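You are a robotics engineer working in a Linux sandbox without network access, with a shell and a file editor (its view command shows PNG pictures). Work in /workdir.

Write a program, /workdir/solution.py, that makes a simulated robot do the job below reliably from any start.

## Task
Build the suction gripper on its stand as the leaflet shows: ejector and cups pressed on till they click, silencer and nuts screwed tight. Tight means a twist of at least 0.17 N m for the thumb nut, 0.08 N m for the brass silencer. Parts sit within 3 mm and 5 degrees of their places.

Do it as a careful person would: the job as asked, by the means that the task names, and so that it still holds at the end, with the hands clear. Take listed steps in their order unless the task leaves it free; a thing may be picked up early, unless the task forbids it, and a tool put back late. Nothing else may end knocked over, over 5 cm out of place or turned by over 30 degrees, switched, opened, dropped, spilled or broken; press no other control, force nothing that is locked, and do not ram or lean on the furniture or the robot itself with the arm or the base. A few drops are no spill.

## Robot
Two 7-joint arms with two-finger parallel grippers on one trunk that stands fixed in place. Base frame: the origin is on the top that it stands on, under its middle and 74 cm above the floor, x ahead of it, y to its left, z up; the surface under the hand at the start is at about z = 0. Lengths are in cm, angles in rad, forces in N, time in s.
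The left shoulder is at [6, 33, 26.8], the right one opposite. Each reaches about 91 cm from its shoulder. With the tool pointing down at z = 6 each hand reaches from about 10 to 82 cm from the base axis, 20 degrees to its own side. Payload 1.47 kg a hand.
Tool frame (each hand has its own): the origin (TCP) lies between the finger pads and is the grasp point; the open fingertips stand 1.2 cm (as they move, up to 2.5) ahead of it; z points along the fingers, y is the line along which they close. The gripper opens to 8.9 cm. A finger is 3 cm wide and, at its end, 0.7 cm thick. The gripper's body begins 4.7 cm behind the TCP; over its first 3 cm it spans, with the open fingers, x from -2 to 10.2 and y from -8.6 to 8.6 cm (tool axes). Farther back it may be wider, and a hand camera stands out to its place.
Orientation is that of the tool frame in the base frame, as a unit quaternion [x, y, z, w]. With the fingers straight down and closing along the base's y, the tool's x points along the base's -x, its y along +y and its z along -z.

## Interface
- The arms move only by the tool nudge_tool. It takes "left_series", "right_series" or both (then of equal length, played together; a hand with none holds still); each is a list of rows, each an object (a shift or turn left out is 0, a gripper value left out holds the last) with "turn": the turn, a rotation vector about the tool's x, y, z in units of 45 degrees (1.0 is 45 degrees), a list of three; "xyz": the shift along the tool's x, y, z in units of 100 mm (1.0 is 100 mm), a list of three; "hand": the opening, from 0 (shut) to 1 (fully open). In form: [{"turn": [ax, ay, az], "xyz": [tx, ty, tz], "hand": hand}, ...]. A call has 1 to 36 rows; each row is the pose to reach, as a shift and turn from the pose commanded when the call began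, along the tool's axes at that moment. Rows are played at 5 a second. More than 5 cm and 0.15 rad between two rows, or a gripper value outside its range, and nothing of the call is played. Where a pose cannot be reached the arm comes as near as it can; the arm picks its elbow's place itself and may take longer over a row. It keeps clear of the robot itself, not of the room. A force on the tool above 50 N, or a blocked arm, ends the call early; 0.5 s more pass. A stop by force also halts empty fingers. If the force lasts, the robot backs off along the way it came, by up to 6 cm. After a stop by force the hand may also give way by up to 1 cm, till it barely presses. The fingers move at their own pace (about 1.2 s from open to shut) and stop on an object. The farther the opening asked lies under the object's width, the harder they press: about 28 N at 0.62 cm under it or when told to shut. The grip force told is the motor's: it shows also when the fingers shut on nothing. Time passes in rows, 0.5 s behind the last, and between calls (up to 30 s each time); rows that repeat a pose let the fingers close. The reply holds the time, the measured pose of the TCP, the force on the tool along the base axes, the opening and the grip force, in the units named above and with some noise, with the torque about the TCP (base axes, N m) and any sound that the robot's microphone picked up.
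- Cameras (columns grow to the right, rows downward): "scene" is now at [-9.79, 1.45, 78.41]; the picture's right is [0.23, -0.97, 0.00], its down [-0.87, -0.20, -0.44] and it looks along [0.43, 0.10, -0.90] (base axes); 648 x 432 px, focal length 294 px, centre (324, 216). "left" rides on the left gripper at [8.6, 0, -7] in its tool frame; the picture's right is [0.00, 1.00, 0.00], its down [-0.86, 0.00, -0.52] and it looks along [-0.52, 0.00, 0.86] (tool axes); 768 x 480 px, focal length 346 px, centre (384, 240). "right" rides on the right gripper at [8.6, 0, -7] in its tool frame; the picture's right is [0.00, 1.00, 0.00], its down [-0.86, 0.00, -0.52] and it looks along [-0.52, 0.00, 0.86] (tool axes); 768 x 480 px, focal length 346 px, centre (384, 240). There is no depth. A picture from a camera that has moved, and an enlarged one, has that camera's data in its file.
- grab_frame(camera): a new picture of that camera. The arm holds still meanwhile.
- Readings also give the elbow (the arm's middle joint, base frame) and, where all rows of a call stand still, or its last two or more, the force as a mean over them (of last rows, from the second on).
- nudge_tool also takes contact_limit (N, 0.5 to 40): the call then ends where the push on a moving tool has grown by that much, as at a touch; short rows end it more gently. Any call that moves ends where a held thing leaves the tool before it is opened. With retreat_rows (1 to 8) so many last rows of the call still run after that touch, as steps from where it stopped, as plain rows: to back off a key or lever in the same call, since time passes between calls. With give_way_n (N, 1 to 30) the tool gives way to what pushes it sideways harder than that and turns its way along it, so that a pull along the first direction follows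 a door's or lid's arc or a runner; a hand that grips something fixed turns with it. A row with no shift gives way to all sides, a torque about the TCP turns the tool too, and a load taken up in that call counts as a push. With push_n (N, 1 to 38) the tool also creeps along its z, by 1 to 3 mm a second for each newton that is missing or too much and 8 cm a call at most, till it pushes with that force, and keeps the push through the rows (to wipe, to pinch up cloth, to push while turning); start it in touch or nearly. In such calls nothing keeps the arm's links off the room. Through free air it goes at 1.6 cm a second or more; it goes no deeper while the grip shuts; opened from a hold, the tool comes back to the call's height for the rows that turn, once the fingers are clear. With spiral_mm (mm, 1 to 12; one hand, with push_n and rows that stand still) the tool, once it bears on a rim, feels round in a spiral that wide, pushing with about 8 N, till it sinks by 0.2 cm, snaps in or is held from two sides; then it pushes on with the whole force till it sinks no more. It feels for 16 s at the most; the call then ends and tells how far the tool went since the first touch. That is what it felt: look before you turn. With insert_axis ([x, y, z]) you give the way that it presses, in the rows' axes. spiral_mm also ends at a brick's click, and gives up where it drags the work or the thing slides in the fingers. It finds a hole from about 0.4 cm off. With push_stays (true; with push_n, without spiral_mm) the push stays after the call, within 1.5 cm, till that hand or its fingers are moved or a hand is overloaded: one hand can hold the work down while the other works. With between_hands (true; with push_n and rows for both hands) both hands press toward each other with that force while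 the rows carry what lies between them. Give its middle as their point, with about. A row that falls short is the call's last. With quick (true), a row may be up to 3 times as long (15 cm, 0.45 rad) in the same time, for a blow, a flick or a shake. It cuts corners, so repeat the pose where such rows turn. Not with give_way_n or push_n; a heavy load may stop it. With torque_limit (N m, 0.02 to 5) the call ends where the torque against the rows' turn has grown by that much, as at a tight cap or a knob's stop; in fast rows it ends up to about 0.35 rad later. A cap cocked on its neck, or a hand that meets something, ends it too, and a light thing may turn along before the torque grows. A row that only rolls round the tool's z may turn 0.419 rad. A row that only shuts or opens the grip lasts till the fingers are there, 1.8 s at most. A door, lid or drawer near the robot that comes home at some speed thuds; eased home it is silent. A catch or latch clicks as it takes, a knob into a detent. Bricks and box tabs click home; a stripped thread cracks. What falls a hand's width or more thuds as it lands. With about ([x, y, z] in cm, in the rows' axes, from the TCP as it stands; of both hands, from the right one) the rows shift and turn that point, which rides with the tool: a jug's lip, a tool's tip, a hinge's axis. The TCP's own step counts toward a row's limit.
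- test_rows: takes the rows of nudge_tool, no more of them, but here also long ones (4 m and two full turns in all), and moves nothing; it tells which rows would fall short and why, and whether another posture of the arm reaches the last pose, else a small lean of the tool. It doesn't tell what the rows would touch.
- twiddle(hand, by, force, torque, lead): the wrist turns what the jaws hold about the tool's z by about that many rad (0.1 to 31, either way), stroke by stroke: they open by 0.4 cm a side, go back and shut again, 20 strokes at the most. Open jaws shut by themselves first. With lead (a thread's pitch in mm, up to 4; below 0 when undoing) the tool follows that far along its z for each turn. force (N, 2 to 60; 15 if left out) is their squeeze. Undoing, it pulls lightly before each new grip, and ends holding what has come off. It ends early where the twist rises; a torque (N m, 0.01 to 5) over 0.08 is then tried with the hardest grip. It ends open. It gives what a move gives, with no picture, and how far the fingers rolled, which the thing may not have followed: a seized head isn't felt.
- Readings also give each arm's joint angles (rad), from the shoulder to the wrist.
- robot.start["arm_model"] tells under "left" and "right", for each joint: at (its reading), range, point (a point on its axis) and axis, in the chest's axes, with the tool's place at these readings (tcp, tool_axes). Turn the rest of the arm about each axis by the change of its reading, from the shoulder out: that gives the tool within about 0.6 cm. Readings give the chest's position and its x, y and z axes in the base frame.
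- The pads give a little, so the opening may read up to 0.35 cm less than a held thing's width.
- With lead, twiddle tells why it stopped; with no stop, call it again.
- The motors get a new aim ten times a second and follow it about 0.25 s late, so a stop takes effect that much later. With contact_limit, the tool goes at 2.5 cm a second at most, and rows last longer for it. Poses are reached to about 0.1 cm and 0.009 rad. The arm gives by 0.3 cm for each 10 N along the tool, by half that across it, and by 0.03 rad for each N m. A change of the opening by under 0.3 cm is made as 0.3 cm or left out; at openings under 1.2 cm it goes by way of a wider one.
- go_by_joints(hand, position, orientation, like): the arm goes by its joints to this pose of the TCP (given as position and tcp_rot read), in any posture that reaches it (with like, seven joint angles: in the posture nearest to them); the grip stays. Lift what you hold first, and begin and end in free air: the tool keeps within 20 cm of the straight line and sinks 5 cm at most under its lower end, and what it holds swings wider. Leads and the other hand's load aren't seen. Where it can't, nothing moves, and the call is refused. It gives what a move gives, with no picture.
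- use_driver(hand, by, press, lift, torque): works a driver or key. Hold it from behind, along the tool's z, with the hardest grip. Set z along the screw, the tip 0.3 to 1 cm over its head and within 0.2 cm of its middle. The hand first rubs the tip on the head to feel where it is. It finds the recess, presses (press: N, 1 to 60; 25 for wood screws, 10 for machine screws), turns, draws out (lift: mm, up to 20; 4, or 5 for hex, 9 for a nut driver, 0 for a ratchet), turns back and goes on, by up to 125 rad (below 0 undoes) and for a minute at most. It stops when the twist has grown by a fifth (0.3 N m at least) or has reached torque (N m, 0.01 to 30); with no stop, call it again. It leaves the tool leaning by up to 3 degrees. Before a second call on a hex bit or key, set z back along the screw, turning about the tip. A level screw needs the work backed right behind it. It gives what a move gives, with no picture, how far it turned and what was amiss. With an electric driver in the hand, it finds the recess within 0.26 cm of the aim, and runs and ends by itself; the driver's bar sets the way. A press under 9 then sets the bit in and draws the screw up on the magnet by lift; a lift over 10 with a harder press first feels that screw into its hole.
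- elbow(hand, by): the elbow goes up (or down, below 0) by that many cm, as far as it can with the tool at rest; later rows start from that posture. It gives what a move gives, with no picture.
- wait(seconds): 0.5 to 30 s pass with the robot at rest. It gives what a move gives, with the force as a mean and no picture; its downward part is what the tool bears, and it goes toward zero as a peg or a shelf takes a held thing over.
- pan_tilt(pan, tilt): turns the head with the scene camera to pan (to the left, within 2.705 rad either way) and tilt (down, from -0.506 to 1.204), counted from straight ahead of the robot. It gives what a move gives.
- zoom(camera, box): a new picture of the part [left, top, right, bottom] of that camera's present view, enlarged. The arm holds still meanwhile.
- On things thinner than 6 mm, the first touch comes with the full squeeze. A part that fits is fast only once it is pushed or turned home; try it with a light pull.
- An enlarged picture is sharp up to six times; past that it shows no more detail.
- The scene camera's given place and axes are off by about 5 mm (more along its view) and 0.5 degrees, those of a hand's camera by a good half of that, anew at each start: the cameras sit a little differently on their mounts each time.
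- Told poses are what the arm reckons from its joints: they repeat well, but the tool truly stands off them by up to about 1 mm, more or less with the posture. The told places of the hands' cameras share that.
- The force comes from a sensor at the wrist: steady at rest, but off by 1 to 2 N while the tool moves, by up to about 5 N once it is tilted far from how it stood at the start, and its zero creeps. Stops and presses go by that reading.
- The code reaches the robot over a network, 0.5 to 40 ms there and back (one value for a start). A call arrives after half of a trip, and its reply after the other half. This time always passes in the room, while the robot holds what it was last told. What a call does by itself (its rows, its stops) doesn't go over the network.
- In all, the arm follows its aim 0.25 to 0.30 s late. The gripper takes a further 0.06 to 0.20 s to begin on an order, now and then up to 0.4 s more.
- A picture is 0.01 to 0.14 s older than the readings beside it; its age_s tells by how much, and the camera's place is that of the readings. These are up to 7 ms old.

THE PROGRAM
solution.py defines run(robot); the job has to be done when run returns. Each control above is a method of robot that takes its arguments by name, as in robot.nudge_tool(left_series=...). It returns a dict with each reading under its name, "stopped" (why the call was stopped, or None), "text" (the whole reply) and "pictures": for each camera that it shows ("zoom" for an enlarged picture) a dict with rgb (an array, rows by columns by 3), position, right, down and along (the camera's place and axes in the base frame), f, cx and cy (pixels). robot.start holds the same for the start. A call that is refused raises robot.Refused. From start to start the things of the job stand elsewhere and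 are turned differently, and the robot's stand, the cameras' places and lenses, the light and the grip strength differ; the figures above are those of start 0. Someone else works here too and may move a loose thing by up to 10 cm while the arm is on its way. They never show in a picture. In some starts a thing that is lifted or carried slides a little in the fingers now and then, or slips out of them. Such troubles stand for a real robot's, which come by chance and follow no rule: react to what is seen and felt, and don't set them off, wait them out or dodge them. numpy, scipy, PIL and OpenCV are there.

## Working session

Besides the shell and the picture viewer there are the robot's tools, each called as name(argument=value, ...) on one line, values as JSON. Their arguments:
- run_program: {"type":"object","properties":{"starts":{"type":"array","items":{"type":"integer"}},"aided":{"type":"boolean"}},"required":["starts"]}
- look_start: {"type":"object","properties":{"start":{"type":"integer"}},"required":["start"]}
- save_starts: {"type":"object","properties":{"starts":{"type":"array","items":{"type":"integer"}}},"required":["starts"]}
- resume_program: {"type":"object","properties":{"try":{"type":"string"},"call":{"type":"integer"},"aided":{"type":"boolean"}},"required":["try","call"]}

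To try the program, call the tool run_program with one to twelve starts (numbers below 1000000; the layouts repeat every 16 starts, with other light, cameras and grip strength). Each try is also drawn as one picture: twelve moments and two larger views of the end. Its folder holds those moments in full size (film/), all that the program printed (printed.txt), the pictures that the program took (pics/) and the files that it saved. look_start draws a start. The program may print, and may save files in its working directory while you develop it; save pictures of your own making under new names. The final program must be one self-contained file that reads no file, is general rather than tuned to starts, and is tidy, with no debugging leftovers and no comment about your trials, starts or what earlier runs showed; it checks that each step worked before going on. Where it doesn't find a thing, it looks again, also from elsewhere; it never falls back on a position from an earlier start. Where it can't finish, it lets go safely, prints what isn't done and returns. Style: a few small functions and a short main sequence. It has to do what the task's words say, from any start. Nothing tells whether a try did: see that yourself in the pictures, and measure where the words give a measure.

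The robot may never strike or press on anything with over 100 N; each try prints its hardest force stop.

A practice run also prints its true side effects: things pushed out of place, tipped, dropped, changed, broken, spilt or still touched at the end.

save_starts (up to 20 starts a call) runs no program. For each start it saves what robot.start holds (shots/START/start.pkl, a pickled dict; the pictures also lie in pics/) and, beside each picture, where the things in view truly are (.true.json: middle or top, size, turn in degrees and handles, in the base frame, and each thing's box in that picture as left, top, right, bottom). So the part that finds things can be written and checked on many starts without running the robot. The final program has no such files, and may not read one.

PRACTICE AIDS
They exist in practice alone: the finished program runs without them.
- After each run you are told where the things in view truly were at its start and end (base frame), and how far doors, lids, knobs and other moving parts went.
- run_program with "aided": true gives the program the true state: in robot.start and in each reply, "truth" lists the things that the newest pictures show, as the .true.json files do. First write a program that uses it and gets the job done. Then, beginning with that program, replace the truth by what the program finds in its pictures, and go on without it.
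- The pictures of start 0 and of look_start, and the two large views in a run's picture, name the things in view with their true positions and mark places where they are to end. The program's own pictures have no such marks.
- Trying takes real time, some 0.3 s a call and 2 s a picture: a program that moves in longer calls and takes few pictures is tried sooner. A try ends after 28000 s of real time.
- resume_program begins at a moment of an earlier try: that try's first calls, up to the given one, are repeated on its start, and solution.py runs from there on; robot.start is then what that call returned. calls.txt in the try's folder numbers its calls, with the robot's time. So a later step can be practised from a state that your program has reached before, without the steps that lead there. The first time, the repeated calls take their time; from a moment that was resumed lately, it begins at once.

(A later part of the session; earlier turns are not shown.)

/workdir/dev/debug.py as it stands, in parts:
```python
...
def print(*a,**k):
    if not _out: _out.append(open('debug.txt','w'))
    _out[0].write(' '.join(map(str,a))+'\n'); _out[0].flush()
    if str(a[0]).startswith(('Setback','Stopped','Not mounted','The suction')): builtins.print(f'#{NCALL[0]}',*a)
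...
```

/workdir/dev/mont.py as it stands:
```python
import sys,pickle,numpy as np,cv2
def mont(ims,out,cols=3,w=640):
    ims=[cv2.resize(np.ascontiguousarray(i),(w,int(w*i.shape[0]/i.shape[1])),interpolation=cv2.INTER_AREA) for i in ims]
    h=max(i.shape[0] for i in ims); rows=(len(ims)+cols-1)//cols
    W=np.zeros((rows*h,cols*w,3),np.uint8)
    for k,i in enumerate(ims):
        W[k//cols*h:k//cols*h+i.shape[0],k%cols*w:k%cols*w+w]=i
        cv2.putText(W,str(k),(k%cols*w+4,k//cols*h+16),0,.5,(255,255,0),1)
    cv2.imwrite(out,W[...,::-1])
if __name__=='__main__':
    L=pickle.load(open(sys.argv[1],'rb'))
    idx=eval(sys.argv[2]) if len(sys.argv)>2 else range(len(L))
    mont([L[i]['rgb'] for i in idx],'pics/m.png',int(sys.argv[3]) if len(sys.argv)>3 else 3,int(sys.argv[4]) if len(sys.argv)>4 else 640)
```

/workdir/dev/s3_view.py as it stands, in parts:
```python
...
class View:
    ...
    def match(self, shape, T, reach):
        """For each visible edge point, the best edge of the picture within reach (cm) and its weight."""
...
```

run_program(starts=[32,39,42,35,43,34,33,40])

```text
start 32: the program ran to its end; ended at 1110 s after 300 calls; force stops 0; side effects: none; picture: runs/021_start32/film.png
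truly, at the start (base frame, cm): cup arm middle [37.7, 8.7, 2.6], turned -132.0 degrees; cup arm middle [24.1, 31.0, 2.6], turned -68.0 degrees; thumb nut middle [33.5, 27.9, 0.8], turned -10.0 degrees; suction cup middle [32.0, -13.0, 1.9], turned -66.0 degrees; suction cup middle [10.5, 15.3, 1.1], turned 26.0 degrees; thumb nut middle [41.3, 31.3, 0.8], turned -90.0 degrees; suction cup middle [28.8, 2.4, 1.1], turned 91.0 degrees; suction cup middle [42.5, -3.6, 1.1], turned -107.0 degrees; vacuum ejector middle [13.1, 5.8, 1.1], turned -116.0 degrees; brass silencer middle [25.0, -22.9, 0.8], turned 144.0 degrees; leaflet middle [57.2, 23.6, 13.3], turned -82.0 degrees; cup holder middle [27.0, -7.5, 0.7], turned -90.0 degrees
truly, at the end (base frame, cm): cup arm middle [25.0, 21.4, 8.7], turned 90.0 degrees; cup arm middle [25.1, 8.6, 8.7], turned -90.0 degrees; thumb nut middle [25.0, 21.4, 8.3], turned 160.0 degrees; suction cup middle [20.1, 8.6, 11.7], turned -11.0 degrees; suction cup middle [20.0, 21.4, 11.7], turned 11.0 degrees; thumb nut middle [25.0, 8.6, 8.3], turned -173.0 degrees; suction cup middle [30.0, 21.4, 11.7], turned 138.0 degrees; suction cup middle [30.1, 8.6, 11.7], turned -93.0 degrees; vacuum ejector middle [25.0, 15.0, 7.6], turned -90.0 degrees; brass silencer middle [26.3, 15.0, 9.7], turned 22.0 degrees
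#92 Setback: the silencer slipped out of the fingers.
#300 The suction gripper is built.

start 39: the program ran to its end; ended at 1123 s after 315 calls; force stops 0; side effects: none; picture: runs/021_start39/film.png
truly, at the start (base frame, cm): cup arm middle [45.3, 4.5, 2.6], turned 164.0 degrees; cup arm middle [34.4, 19.2, 2.6], turned -115.0 degrees; thumb nut middle [43.8, 20.5, 0.8], turned 56.0 degrees; suction cup middle [48.6, -9.7, 1.1], turned 65.0 degrees; suction cup middle [21.4, -0.1, 1.1], turned -9.0 degrees; thumb nut middle [50.6, 14.8, 0.8], turned -176.0 degrees; suction cup middle [30.5, -10.2, 1.1], turned 54.0 degrees; suction cup middle [51.1, -20.8, 1.1], turned 52.0 degrees; vacuum ejector middle [27.5, -27.9, 1.7], turned -180.0 degrees; brass silencer middle [39.3, -7.4, 0.8], turned 96.0 degrees; cup holder middle [37.0, -22.5, 0.7], turned -90.0 degrees; leaflet middle [65.9, 8.7, 13.3], turned -89.0 degrees
truly, at the end (base frame, cm): cup arm middle [35.0, -6.4, 8.7], turned 90.0 degrees; cup arm middle [35.0, 6.4, 8.7], turned 90.0 degrees; thumb nut middle [35.0, -6.4, 8.3], turned -36.0 degrees; suction cup middle [40.0, -6.4, 11.7], turned 112.0 degrees; suction cup middle [30.0, 6.4, 11.7], turned -11.0 degrees; thumb nut middle [35.0, 6.4, 8.3], turned 130.0 degrees; suction cup middle [40.0, 6.4, 11.7], turned 10.0 degrees; suction cup middle [30.0, -6.4, 11.7], turned 83.0 degrees; vacuum ejector middle [35.0, 0.0, 7.6], turned -91.0 degrees; brass silencer middle [36.3, 0.0, 9.7], turned -135.0 degrees
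#44 Setback: the right arm has no free way.
#44 Setback: the right arm has no free way.
#44 Setback: the right arm has no free way.
#44 Setback: the right arm has no free way.
#44 Setback: the right arm has no free way.
#46 Setback: the silencer slipped out of the fingers.
#134 Setback: the cup arm slipped out of the fingers.
#315 The suction gripper is built.

start 42: the program ran to its end; ended at 1012 s after 264 calls; force stops 0; side effects: none; picture: runs/021_start42/film.png
truly, at the start (base frame, cm): cup arm middle [30.7, 13.1, 2.6], turned -116.0 degrees; cup arm middle [14.9, 9.7, 2.6], turned -43.0 degrees; thumb nut middle [45.4, 13.9, 0.8], turned 89.0 degrees; suction cup middle [34.5, 5.7, 2.1], turned -38.0 degrees; suction cup middle [43.4, 7.5, 1.1], turned 124.0 degrees; thumb nut middle [43.7, 21.3, 0.8], turned -119.0 degrees; suction cup middle [12.4, -10.2, 1.1], turned -125.0 degrees; suction cup middle [25.5, -4.0, 2.1], turned -60.0 degrees; vacuum ejector middle [51.8, -27.5, 1.1], turned 94.0 degrees; brass silencer middle [48.1, -3.6, 0.8], turned -87.0 degrees; cup holder middle [32.0, -22.5, 0.7], turned -90.0 degrees; leaflet middle [62.8, -0.2, 13.3], turned -88.0 degrees
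truly, at the end (base frame, cm): cup arm middle [30.0, 6.4, 8.7], turned -90.0 degrees; cup arm middle [29.9, -6.4, 8.7], turned 90.0 degrees; thumb nut middle [30.0, 6.4, 8.3], turned 39.0 degrees; suction cup middle [24.9, -6.4, 11.7], turned -55.0 degrees; suction cup middle [35.0, 6.4, 11.7], turned 109.0 degrees; thumb nut middle [30.0, -6.4, 8.3], turned -166.0 degrees; suction cup middle [25.0, 6.4, 11.7], turned -79.0 degrees; suction cup middle [34.9, -6.4, 11.7], turned -108.0 degrees; vacuum ejector middle [30.0, 0.0, 7.6], turned -90.0 degrees; brass silencer middle [31.3, 0.0, 9.7], turned 77.0 degrees
#264 The suction gripper is built.

start 35: the program ran to its end; ended at 2392 s after 611 calls; force stops 0; side effects: none; picture: runs/021_start35/film.png
truly, at the start (base frame, cm): cup arm middle [14.1, 22.0, 2.6], turned 122.0 degrees; cup arm middle [25.1, 33.8, 2.6], turned 36.0 degrees; thumb nut middle [49.2, 13.3, 0.8], turned -166.0 degrees; suction cup middle [36.3, -22.6, 1.1], turned -118.0 degrees; suction cup middle [42.0, -15.4, 1.9], turned 78.0 degrees; thumb nut middle [49.0, 23.8, 0.8], turned -83.0 degrees; suction cup middle [12.6, -8.3, 1.1], turned -11.0 degrees; suction cup middle [20.1, 6.2, 1.1], turned -87.0 degrees; vacuum ejector middle [35.3, 0.0, 1.9], turned 69.0 degrees; brass silencer middle [42.2, 4.0, 0.8], turned -12.0 degrees; cup holder middle [37.0, -7.5, 0.7], turned -90.0 degrees; leaflet middle [66.9, 22.9, 13.3], turned -98.0 degrees
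truly, at the end (base frame, cm): cup arm middle [14.1, 22.0, 2.6], turned 122.0 degrees; cup arm middle [44.9, -35.9, 2.6], turned 36.0 degrees; thumb nut middle [49.2, 13.3, 0.8], turned -166.0 degrees; suction cup middle [34.2, 12.2, 7.2], turned 19.0 degrees; suction cup middle [33.1, -27.1, 1.0], turned 164.0 degrees; thumb nut middle [49.0, 23.8, 0.8], turned -83.0 degrees; suction cup middle [12.6, -8.3, 1.1], turned -11.0 degrees; suction cup middle [20.1, 6.2, 1.1], turned -87.0 degrees; vacuum ejector middle [35.0, 15.0, 7.6], turned -90.0 degrees; brass silencer middle [36.3, 15.0, 9.7], turned 94.0 degrees
#123 Setback: the cup arm is gone.
#135 Setback: the cup arm is gone.
#163 Setback: the suction cup slipped out of the fingers.
#254 Setback: the cup arm could not be picked up.
#345 Setback: the cup arm could not be picked up.
#436 Setback: the cup arm could not be picked up.
#518 Setback: the cup arm could not be picked up.
#610 Setback: the cup arm could not be picked up.
#610 Stopped: too many setbacks.
#611 Not mounted: cup arm, cup arm, thumb nut, thumb nut, suction cup, suction cup, suction cup, suction cup

start 43: the program ran to its end; ended at 1105 s after 286 calls; force stops 0; side effects: none; picture: runs/021_start43/film.png
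truly, at the start (base frame, cm): cup arm middle [32.3, 8.0, 2.6], turned 121.0 degrees; cup arm middle [22.9, -10.3, 2.6], turned -167.0 degrees; thumb nut middle [26.6, 17.5, 0.8], turned -158.0 degrees; suction cup middle [23.2, -31.4, 1.1], turned 116.0 degrees; suction cup middle [41.0, -9.5, 1.1], turned -49.0 degrees; thumb nut middle [18.6, 12.9, 0.8], turned -150.0 degrees; suction cup middle [13.7, 2.8, 1.1], turned -32.0 degrees; suction cup middle [30.8, -23.2, 1.9], turned 7.0 degrees; vacuum ejector middle [35.3, -40.8, 1.2], turned -56.0 degrees; brass silencer middle [39.1, -14.7, 0.8], turned -71.0 degrees; cup holder middle [35.4, -29.8, 0.7], turned -72.0 degrees; leaflet middle [55.8, 7.1, 13.3], turned -85.0 degrees
truly, at the end (base frame, cm): cup arm middle [30.0, 1.4, 8.7], turned 90.0 degrees; cup arm middle [30.0, -11.4, 8.7], turned -90.0 degrees; thumb nut middle [30.0, -11.4, 8.3], turned 150.0 degrees; suction cup middle [25.0, -11.4, 11.7], turned 101.0 degrees; suction cup middle [35.0, 1.4, 11.7], turned -79.0 degrees; thumb nut middle [30.0, 1.4, 8.3], turned -156.0 degrees; suction cup middle [25.0, 1.4, 11.7], turned -18.0 degrees; suction cup middle [35.0, -11.4, 11.7], turned 6.0 degrees; vacuum ejector middle [30.0, -5.0, 7.6], turned -90.0 degrees; brass silencer middle [31.3, -5.0, 9.7], turned -70.0 degrees
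#283 The suction gripper is built.

start 34: the program ran to its end; ended at 1549 s after 396 calls; force stops 0; side effects: none; picture: runs/021_start34/film.png
truly, at the start (base frame, cm): cup arm middle [30.8, 26.0, 2.6], turned 70.0 degrees; cup arm middle [31.0, 41.1, 2.6], turned -11.0 degrees; thumb nut middle [12.4, 11.9, 0.8], turned -72.0 degrees; suction cup middle [18.2, 9.3, 1.1], turned -89.0 degrees; suction cup middle [43.9, 15.7, 1.1], turned 29.0 degrees; thumb nut middle [17.4, 22.2, 0.8], turned 91.0 degrees; suction cup middle [11.9, -16.3, 1.9], turned 85.0 degrees; suction cup middle [38.1, 0.5, 1.1], turned -45.0 degrees; vacuum ejector middle [31.2, -29.9, 1.1], turned -80.0 degrees; brass silencer middle [24.7, 12.4, 1.8], turned 41.0 degrees; cup holder middle [20.9, -12.7, 0.7], turned -100.0 degrees; leaflet middle [61.2, 9.1, 13.3], turned -99.0 degrees
truly, at the end (base frame, cm): cup arm middle [30.0, 16.4, 8.7], turned -90.0 degrees; cup arm middle [29.9, 3.6, 8.7], turned -91.0 degrees; thumb nut middle [30.0, 16.4, 8.3], turned -167.0 degrees; suction cup middle [35.0, 16.4, 11.7], turned -98.0 degrees; suction cup middle [34.9, 3.5, 11.7], turned -55.0 degrees; thumb nut middle [30.0, 3.6, 8.3], turned 115.0 degrees; suction cup middle [24.9, 3.6, 11.7], turned 84.0 degrees; suction cup middle [25.0, 16.4, 11.7], turned -59.0 degrees; vacuum ejector middle [30.0, 10.0, 7.6], turned -90.0 degrees; brass silencer middle [31.3, 10.0, 9.7], turned 84.0 degrees
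#44 Setback: the fingers missed the ejector.
#94 Setback: the silencer slipped out of the fingers.
#231 Setback: the cup arm could not be picked up.
#396 The suction gripper is built.

start 33: the program ran to its end; ended at 1017 s after 272 calls; force stops 0; side effects: none; picture: runs/021_start33/film.png
truly, at the start (base frame, cm): cup arm middle [43.8, -5.7, 2.6], turned 2.0 degrees; cup arm middle [24.0, 13.3, 2.6], turned -170.0 degrees; thumb nut middle [45.6, 15.1, 0.8], turned 72.0 degrees; suction cup middle [22.2, -6.9, 1.1], turned 110.0 degrees; suction cup middle [43.0, 5.8, 1.1], turned -15.0 degrees; thumb nut middle [40.0, 22.4, 0.8], turned -94.0 degrees; suction cup middle [25.5, -2.5, 1.1], turned -68.0 degrees; suction cup middle [34.7, -36.6, 1.9], turned -120.0 degrees; vacuum ejector middle [47.1, -24.4, 1.1], turned -23.0 degrees; brass silencer middle [29.8, -15.4, 0.8], turned -150.0 degrees; cup holder middle [29.9, -31.5, 0.7], turned -83.0 degrees; leaflet middle [69.6, -1.2, 13.3], turned -90.0 degrees
truly, at the end (base frame, cm): cup arm middle [35.0, 1.4, 8.7], turned -90.0 degrees; cup arm middle [34.9, -11.4, 8.8], turned -90.0 degrees; thumb nut middle [35.0, 1.4, 8.3], turned 63.0 degrees; suction cup middle [30.0, 1.4, 11.7], turned 139.0 degrees; suction cup middle [39.9, -11.5, 11.7], turned 48.0 degrees; thumb nut middle [35.0, -11.4, 8.3], turned -162.0 degrees; suction cup middle [40.0, 1.4, 11.7], turned 125.0 degrees; suction cup middle [29.9, -11.4, 11.7], turned -60.0 degrees; vacuum ejector middle [35.0, -5.0, 7.6], turned -90.0 degrees; brass silencer middle [36.3, -5.0, 9.7], turned -26.0 degrees
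#157 Setback: the left arm has no free way.
#272 The suction gripper is built.

start 40: the program ran to its end; ended at 981 s after 262 calls; force stops 0; side effects: none; picture: runs/021_start40/film.png
truly, at the start (base frame, cm): cup arm middle [34.8, 28.9, 2.6], turned -75.0 degrees; cup arm middle [18.0, 21.3, 2.6], turned -86.0 degrees; thumb nut middle [20.5, -1.6, 0.8], turned 29.0 degrees; suction cup middle [35.0, -23.1, 1.9], turned 128.0 degrees; suction cup middle [31.6, 17.1, 1.1], turned -106.0 degrees; thumb nut middle [33.9, 41.7, 0.8], turned 79.0 degrees; suction cup middle [44.8, -2.7, 1.1], turned 159.0 degrees; suction cup middle [45.6, -10.6, 1.1], turned -121.0 degrees; vacuum ejector middle [16.7, -11.0, 1.1], turned 29.0 degrees; brass silencer middle [37.6, 17.7, 0.8], turned -162.0 degrees; leaflet middle [60.4, 13.0, 13.3], turned -91.0 degrees; cup holder middle [32.0, -17.5, 0.7], turned -90.0 degrees
truly, at the end (base frame, cm): cup arm middle [30.0, -1.4, 8.7], turned -91.0 degrees; cup arm middle [30.0, 11.4, 8.7], turned -90.0 degrees; thumb nut middle [30.0, 11.4, 8.3], turned 104.0 degrees; suction cup middle [25.0, -1.4, 11.7], turned 143.0 degrees; suction cup middle [35.0, 11.4, 11.7], turned -62.0 degrees; thumb nut middle [30.0, -1.4, 8.3], turned -65.0 degrees; suction cup middle [25.0, 11.4, 11.7], turned 170.0 degrees; suction cup middle [35.0, -1.5, 11.7], turned -107.0 degrees; vacuum ejector middle [30.0, 5.0, 7.6], turned -90.0 degrees; brass silencer middle [31.3, 5.0, 9.7], turned 79.0 degrees
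#262 The suction gripper is built.
```

```bash
cd /workdir/runs; cat > /workdir/dev/lg.sh <<'E'
#!/bin/bash
# lg.sh run from to
awk -v a=$2 -v b=$3 '{ if (match($0,/^ +#[0-9]+/)) {n=substr($1,2)+0}; if (n>=a && n<=b) print }' /workdir/runs/$1/debug.txt | sed 's/ ([0-9.]*s)$//; s/{.contact_limit.: \([0-9]*\)}/cl\1/; s/^   //' | cut -c1-${4:-200}
E
chmod +x /workdir/dev/lg.sh; /workdir/dev/lg.sh 021_start35 112 200 | grep -v "^#.*nudge . \+p" 
```

```text
#112 362s nudge r cl5 p[26.9, 31.34, 2.98] F[-0.4, -0.2, -0.4] gap 2.56/0.0  
#115 370s go_by r  p[46.73, -38.54, 18.53] F[-0.2, -0.3, -0.8] gap 1.6/27.9  
#116 376s nudge r cl8 p[46.74, -38.41, 5.94] F[-0.1, -0.4, -1.5] gap 1.6/27.8  
#117 380s nudge r cl3 p[46.72, -38.4, 3.03] F[-0.2, -0.2, -1.0] gap 1.6/27.9 stopped in row 18 (right hand): TOUCH 
#120 417s go_by r  p[36.01, -46.02, 60.04] F[-0.2, 0.0, 0.2] gap 2.85/0.0  
#121 420s go_by l  p[18.59, 24.8, 18.58] F[1.4, -1.1, 0.8] gap 3.07/0.0  
#122 425s nudge l cl8 p[18.66, 24.85, 8.22] F[1.0, -1.4, 1.1] gap 4.61/0.1  
find: cup arm 
look_at TROUBLE the cup arm is gone
Setback: the cup arm is gone.
#126 431s go_by l  p[35.99, 45.96, 60.04] F[0.2, -0.5, 0.0] gap 4.61/0.1  
find: holder 8.5 [37.  -7.4  0.7] t0
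find: cup arm 5.5 [ 45.  -36.    2.6] t0; 4.6 [14.  22.   2.6] t0; 1.9 [ 43.4 -37.2   0.8] t93
find: suction cup 7.6 [ 42.  -15.5   1.9] t0; 6.7 [ 36.6 -22.6   1.1] t0; 6.6 [12.6 -8.5  1.1] t0; 6.1 [20.1  6.1  1.1] t0
find: thumb nut 9.6 [49.  23.9  0.7] t0; 9.4 [49.1 13.4  0.7] t0; 2.7 [34.5 22.2  1.2] t90
#133 464s go_by l  p[18.6, 24.84, 18.55] F[0.5, -1.1, 0.8] gap 4.61/0.1  
#134 469s nudge l cl8 p[18.55, 24.86, 8.28] F[0.7, -1.6, 0.8] gap 4.61/0.0  
find: cup arm 
look_at TROUBLE the cup arm is gone
Setback: the cup arm is gone.
#138 476s go_by l  p[36.0, 45.94, 60.04] F[0.7, -0.3, 0.1] gap 4.61/0.2  
find: holder 7.6 [37.  -7.4  0.7] t0
find: cup arm 5.6 [ 45.  -36.    2.6] t0; 4.5 [14.  22.   2.6] t0; 1.9 [ 43.4 -37.2   0.8] t93
find: suction cup 7.6 [ 42.  -15.5   1.9] t0; 6.8 [ 36.6 -22.6   1.1] t0; 6.6 [12.6 -8.5  1.1] t0; 6.1 [20.1  6.1  1.1] t0
find: thumb nut 9.6 [49.  23.9  0.7] t1; 9.4 [49.2 13.4  0.7] t0
#145 498s go_by r  p[35.01, 13.97, 23.99] F[-0.3, -0.4, 0.1] gap 2.85/0.0  
#146 499s nudge r cl8 p[35.02, 14.01, 23.99] F[-0.2, 0.0, -0.2] gap 8.83/0.1  
#148 502s go_by r  p[34.05, 15.02, 28.0] F[-0.1, -0.3, -0.5] gap 8.88/0.2  
#149 503s nudge r cl8 p[33.97, 14.96, 27.93] F[-0.2, 0.1, -0.4] gap 8.83/0.1  
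#151 506s go_by r  p[35.01, 15.99, 24.04] F[-0.2, -0.4, -0.3] gap 8.88/0.0  
#152 507s nudge r cl8 p[35.01, 16.06, 23.92] F[-0.2, -0.3, -0.2] gap 8.83/0.0  
#154 509s go_by r  p[31.07, 15.0, 34.0] F[-0.2, -0.2, -0.5] gap 8.88/0.0  
#155 510s nudge r cl8 p[30.96, 15.0, 34.0] F[-0.1, -0.3, -0.4] gap 8.83/0.1  
find: cup arm 2.3 [14.2 21.9  2.6] t1; 0.0 [13.  25.8  0.7] t92; -0.1 [13.6 26.5  0.8] t92
find: cup arm 4.5 [14.  22.   2.6] t0; 4.1 [ 45.  -36.    2.6] t0; 1.5 [14.7 20.   0.8] t94
#157 542s go_by r  p[36.61, -22.66, 16.7] F[-0.2, -0.3, -0.1] gap 8.88/0.0  
#158 546s nudge r cl8 p[36.69, -22.67, 10.71] F[0.0, -0.3, -0.4] gap 5.15/0.1  
find: suction cup 7.8 [ 36.4 -22.6   1.1] t0
look_at: True [ 36.39 -22.56  -0.  ] yaw 0.2 tilt 0.1 pic 45
#161 551s nudge r cl5 p[36.46, -22.57, 3.63] F[-0.1, -0.1, -0.4] gap 3.76/0.0  
Setback: the suction cup slipped out of the fingers.
#164 561s go_by r  p[35.96, -45.96, 59.99] F[0.4, 0.2, -0.4] gap 0.0/22.9  
find: holder 7.6 [37.  -7.4  0.7] t0
find: cup arm 5.4 [ 45.  -36.    2.6] t0; 4.5 [14.  22.   2.6] t0; 1.8 [ 43.4 -37.2   0.8] t93
find: suction cup 7.3 [ 42.  -15.6   1.9] t0; 6.7 [12.7 -8.6  1.1] t1; 6.1 [20.1  6.2  1.1] t0
find: thumb nut 9.5 [49.  23.9  0.7] t0; 9.2 [49.2 13.4  0.7] t1; 2.5 [34.5 22.2  1.2] t90
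#171 581s go_by r  p[34.96, 14.02, 23.98] F[0.0, -0.1, -0.2] gap 0.0/22.1  
#172 583s nudge r cl8 p[35.09, 14.0, 23.97] F[0.1, -0.2, -0.2] gap 8.83/0.0  heard: thud
#174 586s go_by r  p[33.98, 15.0, 27.95] F[0.0, -0.2, -0.6] gap 8.88/0.0  
#175 587s nudge r cl8 p[34.06, 15.01, 28.07] F[-0.1, 0.0, -0.4] gap 8.88/0.0  
#177 589s go_by r  p[34.98, 16.01, 23.99] F[0.0, -0.3, -0.7] gap 8.88/0.1  
#178 590s nudge r cl8 p[35.01, 16.03, 24.05] F[-0.3, -0.1, -0.4] gap 8.88/0.0  
#180 593s go_by r  p[31.03, 14.98, 34.04] F[-0.1, -0.1, -0.4] gap 8.88/0.0  
#181 594s nudge r cl8 p[31.02, 15.07, 34.0] F[-0.3, -0.2, -0.6] gap 8.88/0.1  
find: cup arm 2.1 [14.1 21.9  2.6] t1
find: suction cup 3.3 [34.2 12.2  7.3] t88; 0.3 [39.2 14.9  2.1] t87
find: cup arm 4.5 [14.  22.   2.6] t0; 2.6 [ 45.  -36.    2.6] t0; 1.5 [15.  20.3  0.8] t94
#183 630s go_by r  p[42.08, -15.61, 16.75] F[0.2, -0.3, -0.4] gap 8.88/0.0  
#184 633s nudge r cl8 p[42.01, -15.61, 11.44] F[0.1, -0.5, -0.3] gap 5.15/0.0  
find: suction cup 8.0 [ 42.  -15.4   1.9] t0
look_at: True [ 42.   -15.38   0.8 ] yaw 0.1 tilt 0.1 pic 56
#187 638s nudge r cl5 p[41.91, -15.39, 4.48] F[-0.1, -0.3, -0.5] gap 3.76/0.0  
#190 645s go_by r  p[32.91, -39.05, 19.2] F[-0.2, -0.4, -0.3] gap 1.47/27.7  
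#191 651s nudge r cl8 p[32.99, -38.94, 6.69] F[0.0, -0.2, -0.3] gap 1.47/28.1  
#192 655s nudge r cl3 p[32.96, -38.96, 3.69] F[-0.4, -0.6, 0.4] gap 1.47/27.7 stopped in row 18 (right hand): TOUCH 
#195 688s go_by r  p[32.96, -38.98, 17.98] F[0.3, -0.2, -0.6] gap 3.36/0.0  
#196 692s nudge r cl8 p[32.95, -38.99, 10.61] F[-0.1, -0.3, -0.6] gap 5.15/0.0  
find: suction cup 7.7 [ 33.  -38.9   1.1] t0
look_at: True [ 33.03 -38.94  -0.  ] yaw -0.5 tilt 0.2 pic 57
#199 697s nudge r cl5 p[33.06, -38.92, 3.56] F[0.2, -0.2, -0.7] gap 3.76/0.0  
```

```bash
cd /workdir; dev/lg.sh 021_start35 159 164; python3 dev/mont.py runs/021_start35/log.pkl "[26,27,34,45]" 2 768; grep -n "pic 2[0-9]" runs/021_start35/debug.txt | tail -3 | cut -c1-100
```

```text
#160 548s nudge r  p[36.34, -22.51, 8.63] F[-0.3, -0.2, -0.2] gap 3.76/0.1  
#161 551s nudge r cl5 p[36.46, -22.57, 3.63] F[-0.1, -0.1, -0.4] gap 3.76/0.0  
#162 553s nudge r  p[36.46, -22.57, 3.63] F[-0.1, 0.0, -0.3] gap 1.47/27.3  
#163 556s nudge r  p[36.47, -22.63, 19.24] F[0.0, 0.3, -0.5] gap 0.03/23.3  
Setback: the suction cup slipped out of the fingers.
#164 561s go_by r  p[35.96, -45.96, 59.99] F[0.4, 0.2, -0.4] gap 0.0/22.9  
find: holder 7.6 [37.  -7.4  0.7] t0
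find: cup arm 5.4 [ 45.  -36.    2.6] t0; 4.5 [14.  22.   2.6] t0; 1.8 [ 43.4 -37.2   0.8] t93
find: suction cup 7.3 [ 42.  -15.6   1.9] t0; 6.7 [12.7 -8.6  1.1] t1; 6.1 [20.1  6.2  1.1] t0
find: thumb nut 9.5 [49.  23.9  0.7] t0; 9.2 [49.2 13.4  0.7] t1; 2.5 [34.5 22.2  1.2] t90
103:seat_as_seen: [-0.03  0.04 -0.  ] [-0. -0.  0.] share 0.54 score 6.6 pic 24 (0.3s)
110:look_on_seat: [ 0.01 -0.05  0.02] [-0.1 -0.2  0.1] share 0.41 score 4.6 pic 25 (0.2s)
115:look_at: True [25.15 33.77  0.03] yaw 125.9 tilt 0.4 pic 26 (1.3s)
```

View /workdir/pics/m.png

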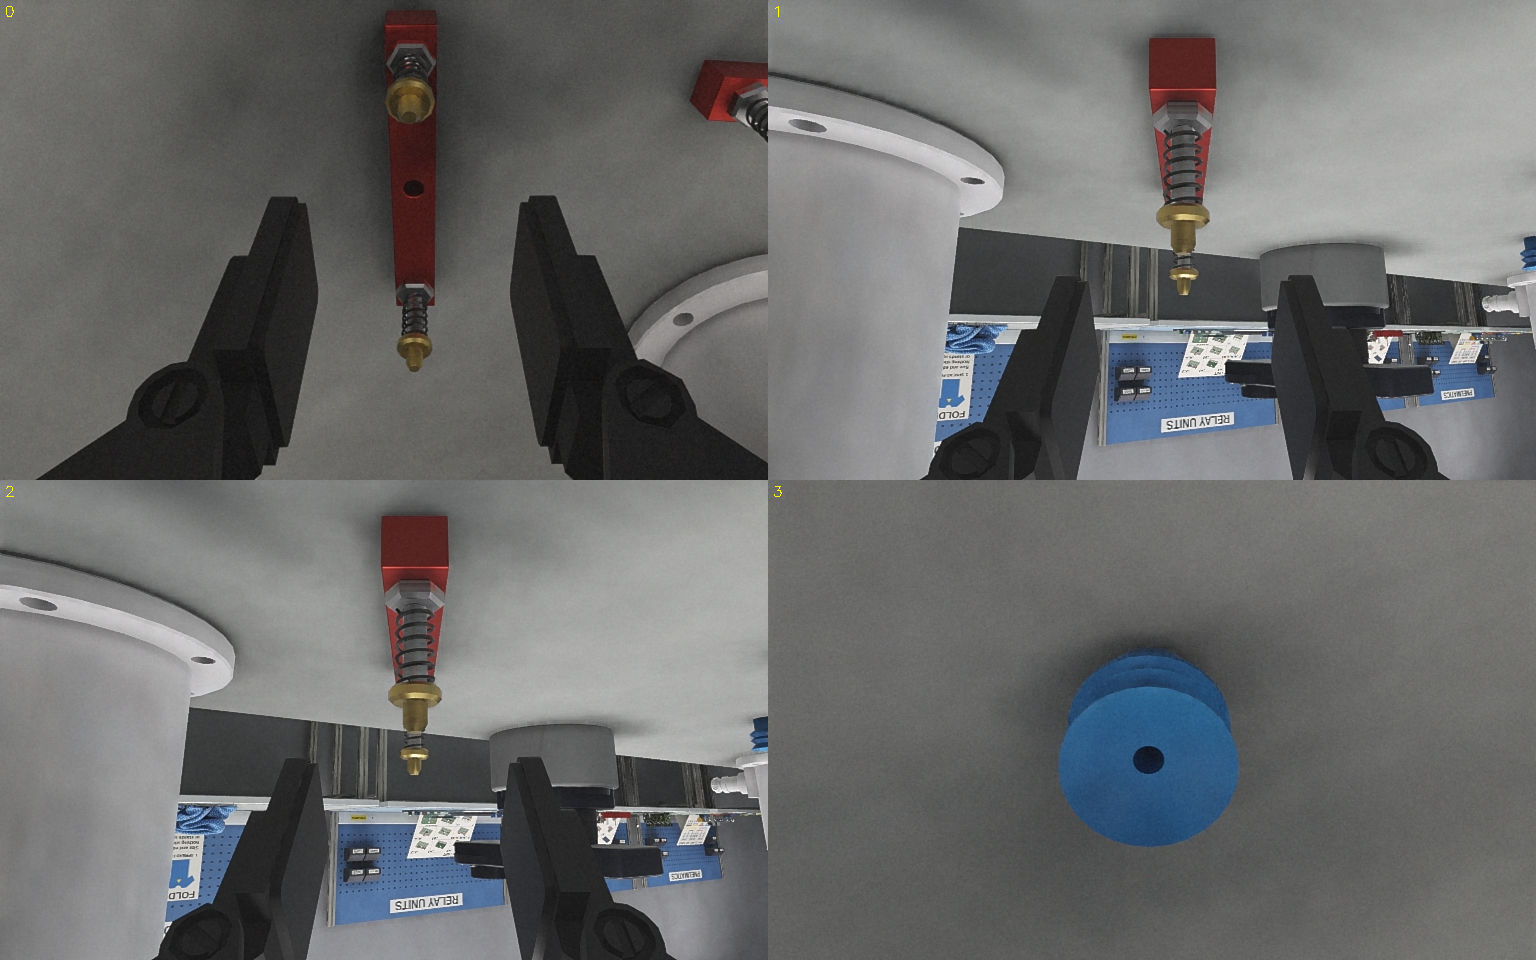

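```bash
cd /workdir; python3 - <<'E'
import pickle,sys,numpy as np
sys.path.insert(0,'dev')
from mont import mont
ims=[]
L=pickle.load(open('runs/021_start35/log.pkl','rb'))
ims+=[p['rgb'] for p in L if 163<p['call']<172 and p['hand']=='right']
from PIL import Image
import glob
print(sorted(glob.glob('runs/021_start35/pics/*'))[:6], len(glob.glob('runs/021_start35/pics/*')))
for r,c in (('32',92),('34',94),('39',46),('39',134)):
    L=pickle.load(open(f'runs/021_start{r}/log.pkl','rb'))
    ims+=[p['rgb'] for p in L if p['call']<c][-1:]
mont(ims,'pics/m.png',3,640)
E
dev/lg.sh 021_start32 86 104 | grep -v "^find"; echo; dev/lg.sh 021_start34 39 45;  dev/lg.sh 021_start34 86 95; echo; dev/lg.sh 021_start39 43 47;  dev/lg.sh 021_start39 129 135
```

```text
['runs/021_start35/pics/000_left.json', 'runs/021_start35/pics/000_left.png', 'runs/021_start35/pics/000_right.json', 'runs/021_start35/pics/000_right.png', 'runs/021_start35/pics/000_scene.json', 'runs/021_start35/pics/000_scene.png'] 260
#86 238s nudge l cl8 p[23.93, -24.41, 9.78] F[-0.3, -0.2, -0.2] gap 4.8/0.0  
look_at: True [ 24.08 -24.1    0.8 ] yaw 144.1 tilt 90.2 pic 21
#88 240s nudge l  p[23.9, -24.25, 7.71] F[-0.2, -0.2, 0.0] gap 2.79/0.1  
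#89 243s nudge l cl5 p[23.9, -24.37, 2.83] F[-0.2, 0.1, -0.6] gap 2.79/0.0  
#90 245s nudge l  p[23.91, -24.37, 2.82] F[-0.1, -0.1, -0.4] gap 1.85/28.3  
#91 248s nudge l  p[23.88, -24.41, 18.33] F[0.3, -0.2, -0.9] gap 1.85/28.2  
#92 253s go_by l  p[32.74, -0.45, 31.02] F[0.0, 0.4, 0.1] gap 0.0/22.3 stopped (left hand): the held thing left the tool heard: thud
Setback: the silencer slipped out of the fingers.
#93 255s go_by l  p[35.99, 30.03, 41.97] F[0.2, -0.4, 0.0] gap 0.0/22.5  
#94 260s go_by l  p[35.98, 46.06, 60.0] F[0.0, 0.2, -0.1] gap 0.0/22.4  
#101 295s go_by l  p[8.48, -13.36, 17.95] F[-0.2, 0.2, 0.0] gap 0.0/21.8  
#102 299s nudge l cl8 p[8.53, -13.38, 9.7] F[-0.1, 0.3, -0.4] gap 5.76/0.2  
look_at: True [  8.71 -14.75   0.8 ] yaw -171.3 tilt 90.1 pic 28
#104 302s nudge l  p[8.53, -13.33, 7.73] F[0.3, 0.1, 0.1] gap 3.76/0.0  

#40 104s nudge r  p[31.16, -29.9, 7.94] F[0.0, -0.2, 0.0] gap 6.79/0.1  
#41 106s nudge r cl5 p[31.17, -29.9, 2.97] F[0.0, -0.2, -0.4] gap 6.79/0.1  
#42 109s nudge r  p[31.23, -29.89, 2.94] F[0.0, -0.1, 0.0] gap 0.0/22.8  
#43 111s nudge r  p[31.23, -29.89, 2.93] F[0.1, 0.0, -0.3] gap 6.76/0.1  
#44 112s nudge r  p[31.09, -30.0, 9.97] F[0.1, -0.2, -0.3] gap 6.76/0.1  
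Setback: the fingers missed the ejector.
#45 114s nudge r  p[31.08, -29.95, 17.4] F[0.0, 0.2, -0.2] gap 6.76/0.0  
#86 216s go_by l  p[21.76, 12.21, 18.51] F[0.2, -0.1, -0.4] gap 3.4/0.1  
#87 220s nudge l cl8 p[21.78, 12.29, 10.38] F[0.1, 0.5, -0.4] gap 4.8/0.0  
find: silencer 9.5 [24.7 12.4  1.8] t90
look_at: True [23.84 13.5   1.79] yaw 40.6 tilt 89.8 pic 28
#89 222s nudge l  p[22.24, 12.58, 8.53] F[-0.1, 0.3, -0.5] gap 2.81/0.1  
#90 225s nudge l cl5 p[23.26, 13.33, 3.65] F[-0.1, 0.3, -0.8] gap 2.81/0.0  
#91 227s nudge l  p[23.26, 13.33, 3.65] F[-0.2, 0.9, -0.4] gap 1.76/28.4  
#92 229s nudge l  p[21.87, 12.27, 10.44] F[0.1, 0.5, -0.8] gap 1.76/27.6  
#93 231s nudge l  p[21.88, 12.24, 18.42] F[0.1, 0.2, -1.0] gap 1.73/28.2  
#94 234s go_by l  p[22.43, 6.92, 21.18] F[1.0, 0.9, -1.1] gap 0.0/23.0 stopped (left hand): the held thing left the tool 
Setback: the silencer slipped out of the fingers.
#95 238s go_by l  p[36.05, 45.99, 59.99] F[0.0, 0.4, -0.2] gap 0.0/22.6  
find: holder 5.3 [ 20.8 -12.7   0.7] t0
find: cup arm 5.5 [30.7 25.9  2.6] t1; 2.5 [31.2 42.1  2.6] t1; 2.2 [31.4 27.8  0.8] t92
find: suction cup 7.6 [ 11.8 -16.2   1.9] t0; 7.0 [43.8 15.5  1.1] t0; 6.7 [38.1  0.5  1.1] t0; 5.7 [20.6  8.7  1.1] t88; -0.2 [34.  12.3  2.1] t88
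find: silencer 6.0 [17.2  8.2  0.8] t89; 1.6 [32.  45.8  1.4] t180
find: thumb nut 10.3 [17.4 22.3  0.7] t0; 6.7 [12.4 11.9  0.7] t0; 2.9 [58.4 30.5  1.2] t90

#43 104s nudge r  p[40.1, -14.34, 6.38] F[0.2, 0.2, -0.1] gap 2.79/27.6  
#44 107s nudge r  p[40.06, -14.37, 18.72] F[0.2, 0.0, -0.2] gap 2.79/27.9  
Setback: the right arm has no free way.
Setback: the right arm has no free way.
Setback: the right arm has no free way.
Setback: the right arm has no free way.
Setback: the right arm has no free way.
#45 112s go_by r  p[33.96, 32.2, 18.72] F[0.1, -0.1, 0.2] gap 2.79/28.3  
#46 118s nudge r cl8 p[33.8, 32.33, 5.82] F[0.2, 0.1, 0.4] gap 0.0/9.5 stopped in row 8 (right hand): the held thing left the tool 
Setback: the silencer slipped out of the fingers.
#47 120s nudge r  p[38.41, 28.63, 9.34] F[0.0, 0.1, 0.7] gap 0.0/23.3  
#130 400s nudge r  p[45.26, 4.57, 8.12] F[0.0, 0.1, -0.3] gap 3.23/0.1  
#131 403s nudge r cl5 p[45.25, 4.52, 3.17] F[0.2, 0.1, -0.3] gap 3.23/0.0  
#132 405s nudge r  p[45.25, 4.52, 3.18] F[0.2, 0.0, 0.1] gap 1.6/27.6  
#133 408s nudge r  p[45.16, 4.48, 18.79] F[0.0, 0.1, -1.1] gap 1.6/28.1  
#134 413s go_by r  p[35.53, 6.49, 18.79] F[-0.1, 0.1, -0.3] gap 0.0/22.8 stopped (right hand): the held thing left the tool 
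Setback: the cup arm slipped out of the fingers.
#135 418s go_by r  p[35.98, -45.98, 60.07] F[0.3, 0.4, -0.1] gap 0.0/23.0  
find: holder 9.2 [ 36.9 -22.4   0.7] t0
find: cup arm 5.1 [27.5 23.   0.8] t89; 4.7 [36.2 22.6  0.8] t90; 4.3 [36.2 22.7  0.8] t91
find: suction cup 6.5 [21.4 -0.   1.1] t0; 6.4 [ 51.  -20.8   1.1] t0; 6.3 [48.5 -9.6  1.1] t0; 6.3 [ 30.5 -10.2   1.1] t0
find: thumb nut 9.8 [43.8 20.4  0.7] t1; 9.7 [50.5 14.8  0.7] t0
```

View /workdir/pics/m.png

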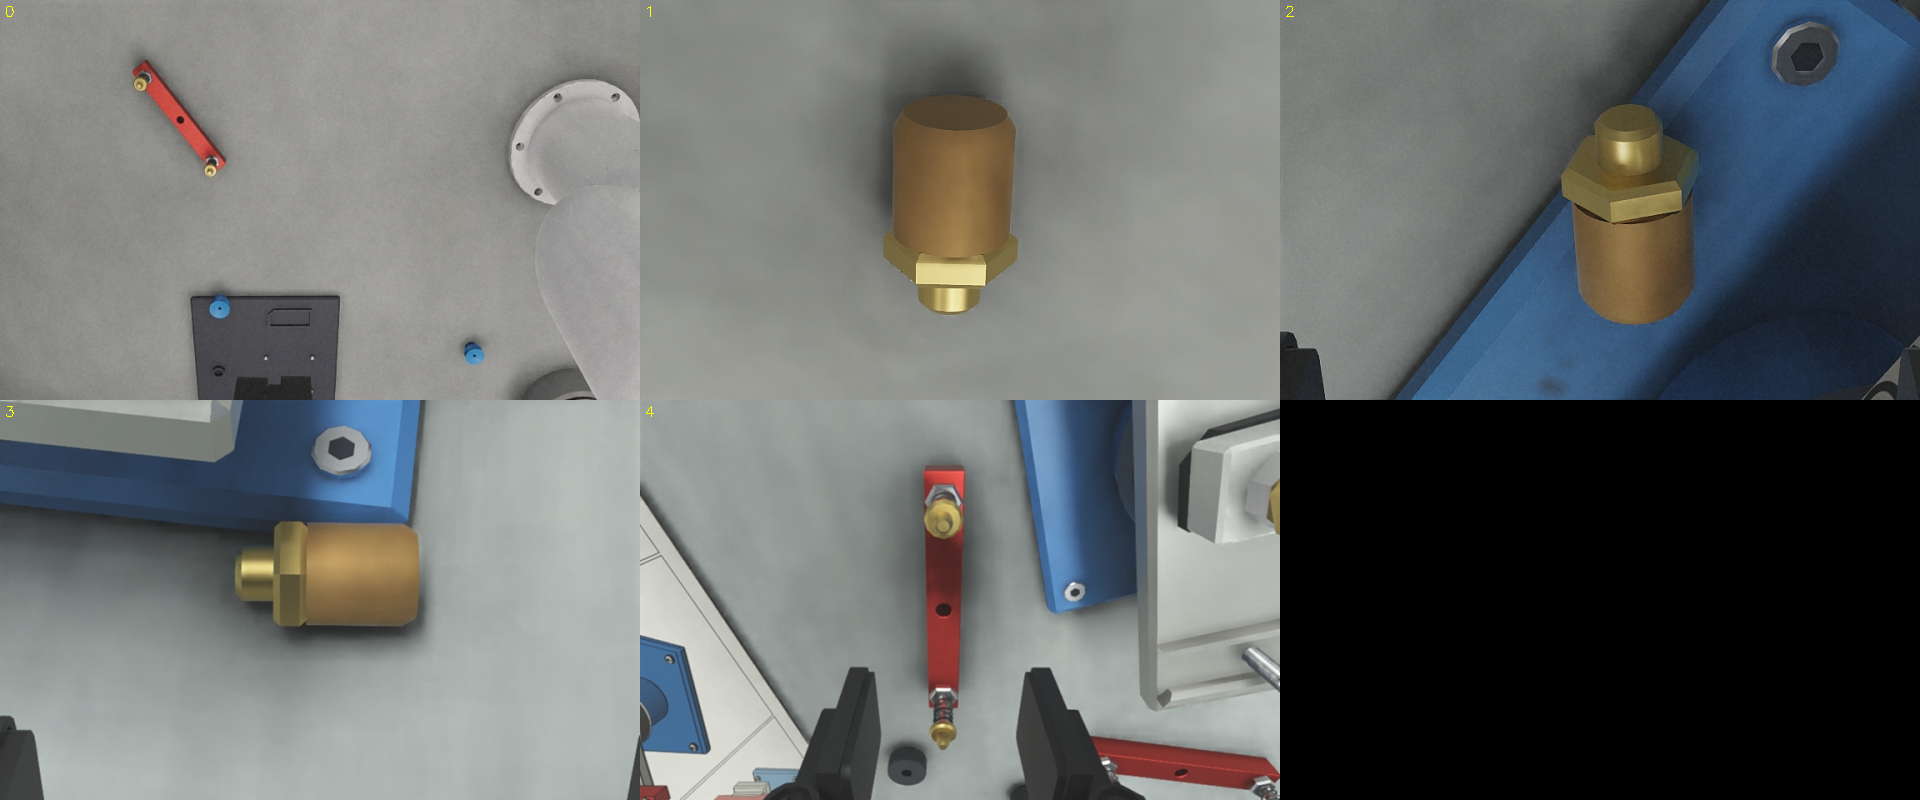

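```bash
cd /workdir; dev/lg.sh 021_start33 152 160 | grep -v "^find"; echo; dev/lg.sh 021_start34 130 262 | grep -v "nudge . \+p\|cl8\|cl5\|^find: \(hol\|suc\|thu\)" | cut -c1-150; ls runs/021_start3[345]/state*| tr '\n' ' '
```

```text
#152 501s twidd l {'by': 31, 'torque': 0.25, 'lead': 1.0} p[35.02, 1.41, 11.13] F[-0.2, -0.2, -0.3] gap 3.43/0.1  fingers rolled: 15.533 | strokes: 6
#153 562s twidd l {'by': 31, 'torque': 0.25, 'lead': 1.0} p[34.93, 1.43, 10.86] F[-0.3, -0.5, 0.0] gap 3.43/0.0  fingers rolled: 15.708 | strokes: 6
#154 608s twidd l {'by': 31, 'torque': 0.25, 'lead': 1.0} p[34.99, 1.39, 10.83] F[-0.2, -0.3, 0.1] gap 3.43/0.0 the twist at the wrist rose to the torque asked for fingers rolled: 6.842 | strokes: 5
#155 610s nudge l  p[34.97, 1.4, 15.84] F[0.0, -0.3, -0.1] gap 3.43/0.1  
look_on_seat: [-0.    0.05 -0.01] [ 0.  -0.3  0.1] share 0.66 score 8.7 pic 33
===== mount thumb nut cpu 87s
#157 612s nudge l  p[34.96, 1.4, 17.9] F[-0.2, -0.4, 0.0] gap 3.43/0.0  
Setback: the left arm has no free way.
#158 615s go_by l  p[35.96, 46.01, 60.01] F[-0.1, -0.6, -0.1] gap 3.43/0.1  

#135 353s go_by r  p[33.99, -1.58, 31.2] F[0.3, -0.9, -0.2] gap 1.84/27.9  
check_hold: silencer [ 0.01 -0.04  0.02] [ 0.2  0.2 -0.7] share 0.73 score 8.0 pic 41
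#138 358s go_by l  p[33.94, 10.17, 40.22] F[0.4, 0.8, -0.5] gap 4.0/0.1  
#146 373s go_by r  p[35.97, -46.05, 60.04] F[0.2, -0.6, 0.0] gap 3.08/0.0  
#147 377s go_by l  p[31.26, 9.97, 19.9] F[0.2, 0.4, -0.4] gap 1.6/27.8  
check_hold: silencer [-0.08  0.04 -0.01] [0.1 0.1 0.1] share 0.69 score 4.4 pic 43
seat_as_seen: [0.11 0.03 0.01] [ 0. -0. -0.] share 0.57 score 6.2 pic 43
#154 387s nudge l cl4 p[31.21, 10.03, 13.05] F[-0.1, 0.8, 0.1] gap 1.6/28.2 stopped in row 6 (left hand): TOUCH 
lower: True off [-0.07  0.02  0.31]
#155 458s twidd l {'by': 31, 'torque': 0.12, 'lead': 1.0} p[31.24, 9.99, 12.72] F[0.5, 1.1, -0.4] gap 2.44/0.1 the twist at the wrist rose to the torq
look_on_seat: [-0.03  0.02  0.08] [-0.1 -0.1  0. ] share 0.46 score 5.4 pic 44
===== mount cup arm cpu 130s
#158 493s go_by l  p[36.0, 46.06, 60.04] F[0.3, 1.0, -0.4] gap 2.44/0.1  
#159 497s go_by r  p[17.43, 22.27, 17.97] F[0.1, 0.0, 0.0] gap 3.08/0.0  
look_at: True [17.39 22.16  0.  ] yaw -0.8 tilt 0.0 pic 45
#166 514s go_by r  p[38.98, -15.02, 18.6] F[0.0, -0.2, -0.1] gap 2.28/28.1  
#168 525s nudge r cl3 p[39.01, -15.08, 3.08] F[0.2, -0.4, 0.0] gap 2.23/27.6 stopped in row 18 (right hand): TOUCH 
#171 562s go_by r  p[36.06, -45.96, 59.99] F[-0.3, -0.4, 0.0] gap 3.55/0.0  
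#172 565s go_by l  p[43.81, 15.47, 17.91] F[0.9, 0.9, -0.4] gap 2.44/0.1  
look_at: True [43.92 15.69 -0.  ] yaw 0.3 tilt 0.1 pic 46
#179 581s go_by l  p[44.99, 29.99, 19.27] F[0.8, 0.4, -0.5] gap 1.48/28.1  
#181 591s nudge l cl3 p[44.96, 29.96, 3.73] F[0.5, 0.7, 0.3] gap 1.48/27.4 stopped in row 18 (left hand): TOUCH 
#184 632s go_by l  p[44.94, 29.93, 17.9] F[1.0, 0.6, -0.7] gap 3.36/0.0  
look_at: True [45.01 29.99 -0.  ] yaw 0.1 tilt 0.1 pic 47
#191 647s go_by l  p[45.01, 30.02, 19.19] F[0.8, 0.7, -1.0] gap 1.48/28.2  
#193 657s nudge l cl3 p[45.04, 30.02, 3.68] F[0.2, 0.7, 0.0] gap 1.48/28.0 stopped in row 18 (left hand): TOUCH 
#196 692s go_by l  p[45.0, 30.02, 17.98] F[0.4, 0.6, -0.8] gap 3.36/0.0  
look_at: True [45.01 30.02 -0.  ] yaw -0.0 tilt 0.1 pic 48
#203 707s go_by l  p[45.0, 30.01, 19.15] F[0.4, 0.7, -0.6] gap 1.48/27.2  
#205 718s nudge l cl3 p[45.03, 29.96, 3.35] F[0.6, 0.4, -0.5] gap 1.12/25.6  
#208 753s go_by l  p[45.0, 29.94, 17.96] F[0.2, 0.9, -0.7] gap 3.4/0.1  
look_at: True [45.25 30.22 -0.  ] yaw 0.2 tilt 0.1 pic 49
#215 768s go_by l  p[45.03, 29.97, 19.09] F[0.5, 0.8, -0.8] gap 1.48/28.0  
#217 778s nudge l cl3 p[44.99, 29.97, 3.63] F[0.3, 0.7, -0.1] gap 1.48/28.1 stopped in row 18 (left hand): TOUCH 
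#220 813s go_by l  p[44.99, 30.01, 17.92] F[0.2, 0.6, -0.6] gap 3.36/0.0  
look_at: True [45.01 30.01 -0.  ] yaw -0.1 tilt 0.2 pic 50
#227 828s go_by l  p[44.97, 30.05, 19.29] F[0.5, 0.8, -0.9] gap 1.48/27.6  
#229 838s nudge l cl3 p[45.02, 29.98, 3.73] F[-0.1, 0.9, -0.2] gap 1.48/28.7 stopped in row 18 (left hand): TOUCH 
Setback: the cup arm could not be picked up.
#232 848s go_by l  p[35.98, 46.09, 60.05] F[0.4, 0.9, -0.4] gap 3.36/0.0  
find: cup arm 5.5 [30.7 25.9  2.6] t1; 2.8 [31.1 41.2  2.6] t1; 2.2 [31.4 27.8  0.8] t92
#239 866s go_by l  p[30.59, 25.78, 17.99] F[0.0, 0.7, -0.8] gap 3.36/0.0  
find: cup arm 1.3 [30.4 28.   0.8] t90; 1.1 [30.2 28.1  0.8] t90; 0.3 [28.7 24.7  0.7] t92
look_at: True [30.78 26.01  0.02] yaw 159.9 tilt 0.3 pic 57
#246 883s go_by l  p[30.04, 16.45, 18.63] F[0.0, 1.1, -1.5] gap 1.6/27.8  
check_hold: cup arm [-0.1   0.11  0.41] [0.  0.3 0.1] share 0.40 score 1.7 pic 58
seat_as_seen: [ 0.05  0.04 -0.  ] [-0.  -0.  -0.1] share 0.53 score 3.3 pic 58
#253 897s nudge l cl4 p[29.95, 16.37, 9.7] F[0.2, 1.2, -0.9] gap 1.6/28.1 stopped in row 25 (left hand): TOUCH 
lower: True off [-0.02  0.01 -0.01]
look_on_seat: [-0.   -0.01  0.02] [ 0.1  0.3 -0. ] share 0.46 score 2.9 pic 59
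===== mount cup arm cpu 406s
#258 904s go_by l  p[31.01, 41.21, 17.95] F[-0.1, 0.6, -0.4] gap 2.83/0.1  
find: cup arm 3.9 [31.  41.1  2.6] t0; 0.8 [33.3 43.8  0.8] t91; -0.3 [29.5 42.3  0.8] t92
look_at: True [31.04 41.08  0.02] yaw 78.9 tilt 0.2 pic 60
runs/021_start33/state_0.pkl runs/021_start33/state_102.pkl runs/021_start33/state_118.pkl runs/021_start33/state_138.pkl runs/021_start33/state_156.pkl runs/021_start33/state_183.pkl runs/021_start33/state_215.pkl runs/021_start33/state_231.pkl runs/021_start33/state_251.pkl runs/021_start33/state_36.pkl runs/021_start33/state_64.pkl runs/021_start34/state_0.pkl runs/021_start34/state_157.pkl runs/021_start34/state_256.pkl runs/021_start34/state_275.pkl runs/021_start34/state_294.pkl runs/021_start34/state_315.pkl runs/021_start34/state_345.pkl runs/021_start34/state_36.pkl runs/021_start34/state_362.pkl runs/021_start34/state_379.pkl runs/021_start34/state_84.pkl runs/021_start35/state_0.pkl runs/021_start35/state_107.pkl runs/021_start35/state_36.pkl runs/021_start35/state_49.pkl runs/021_start35/state_77.pkl 
```

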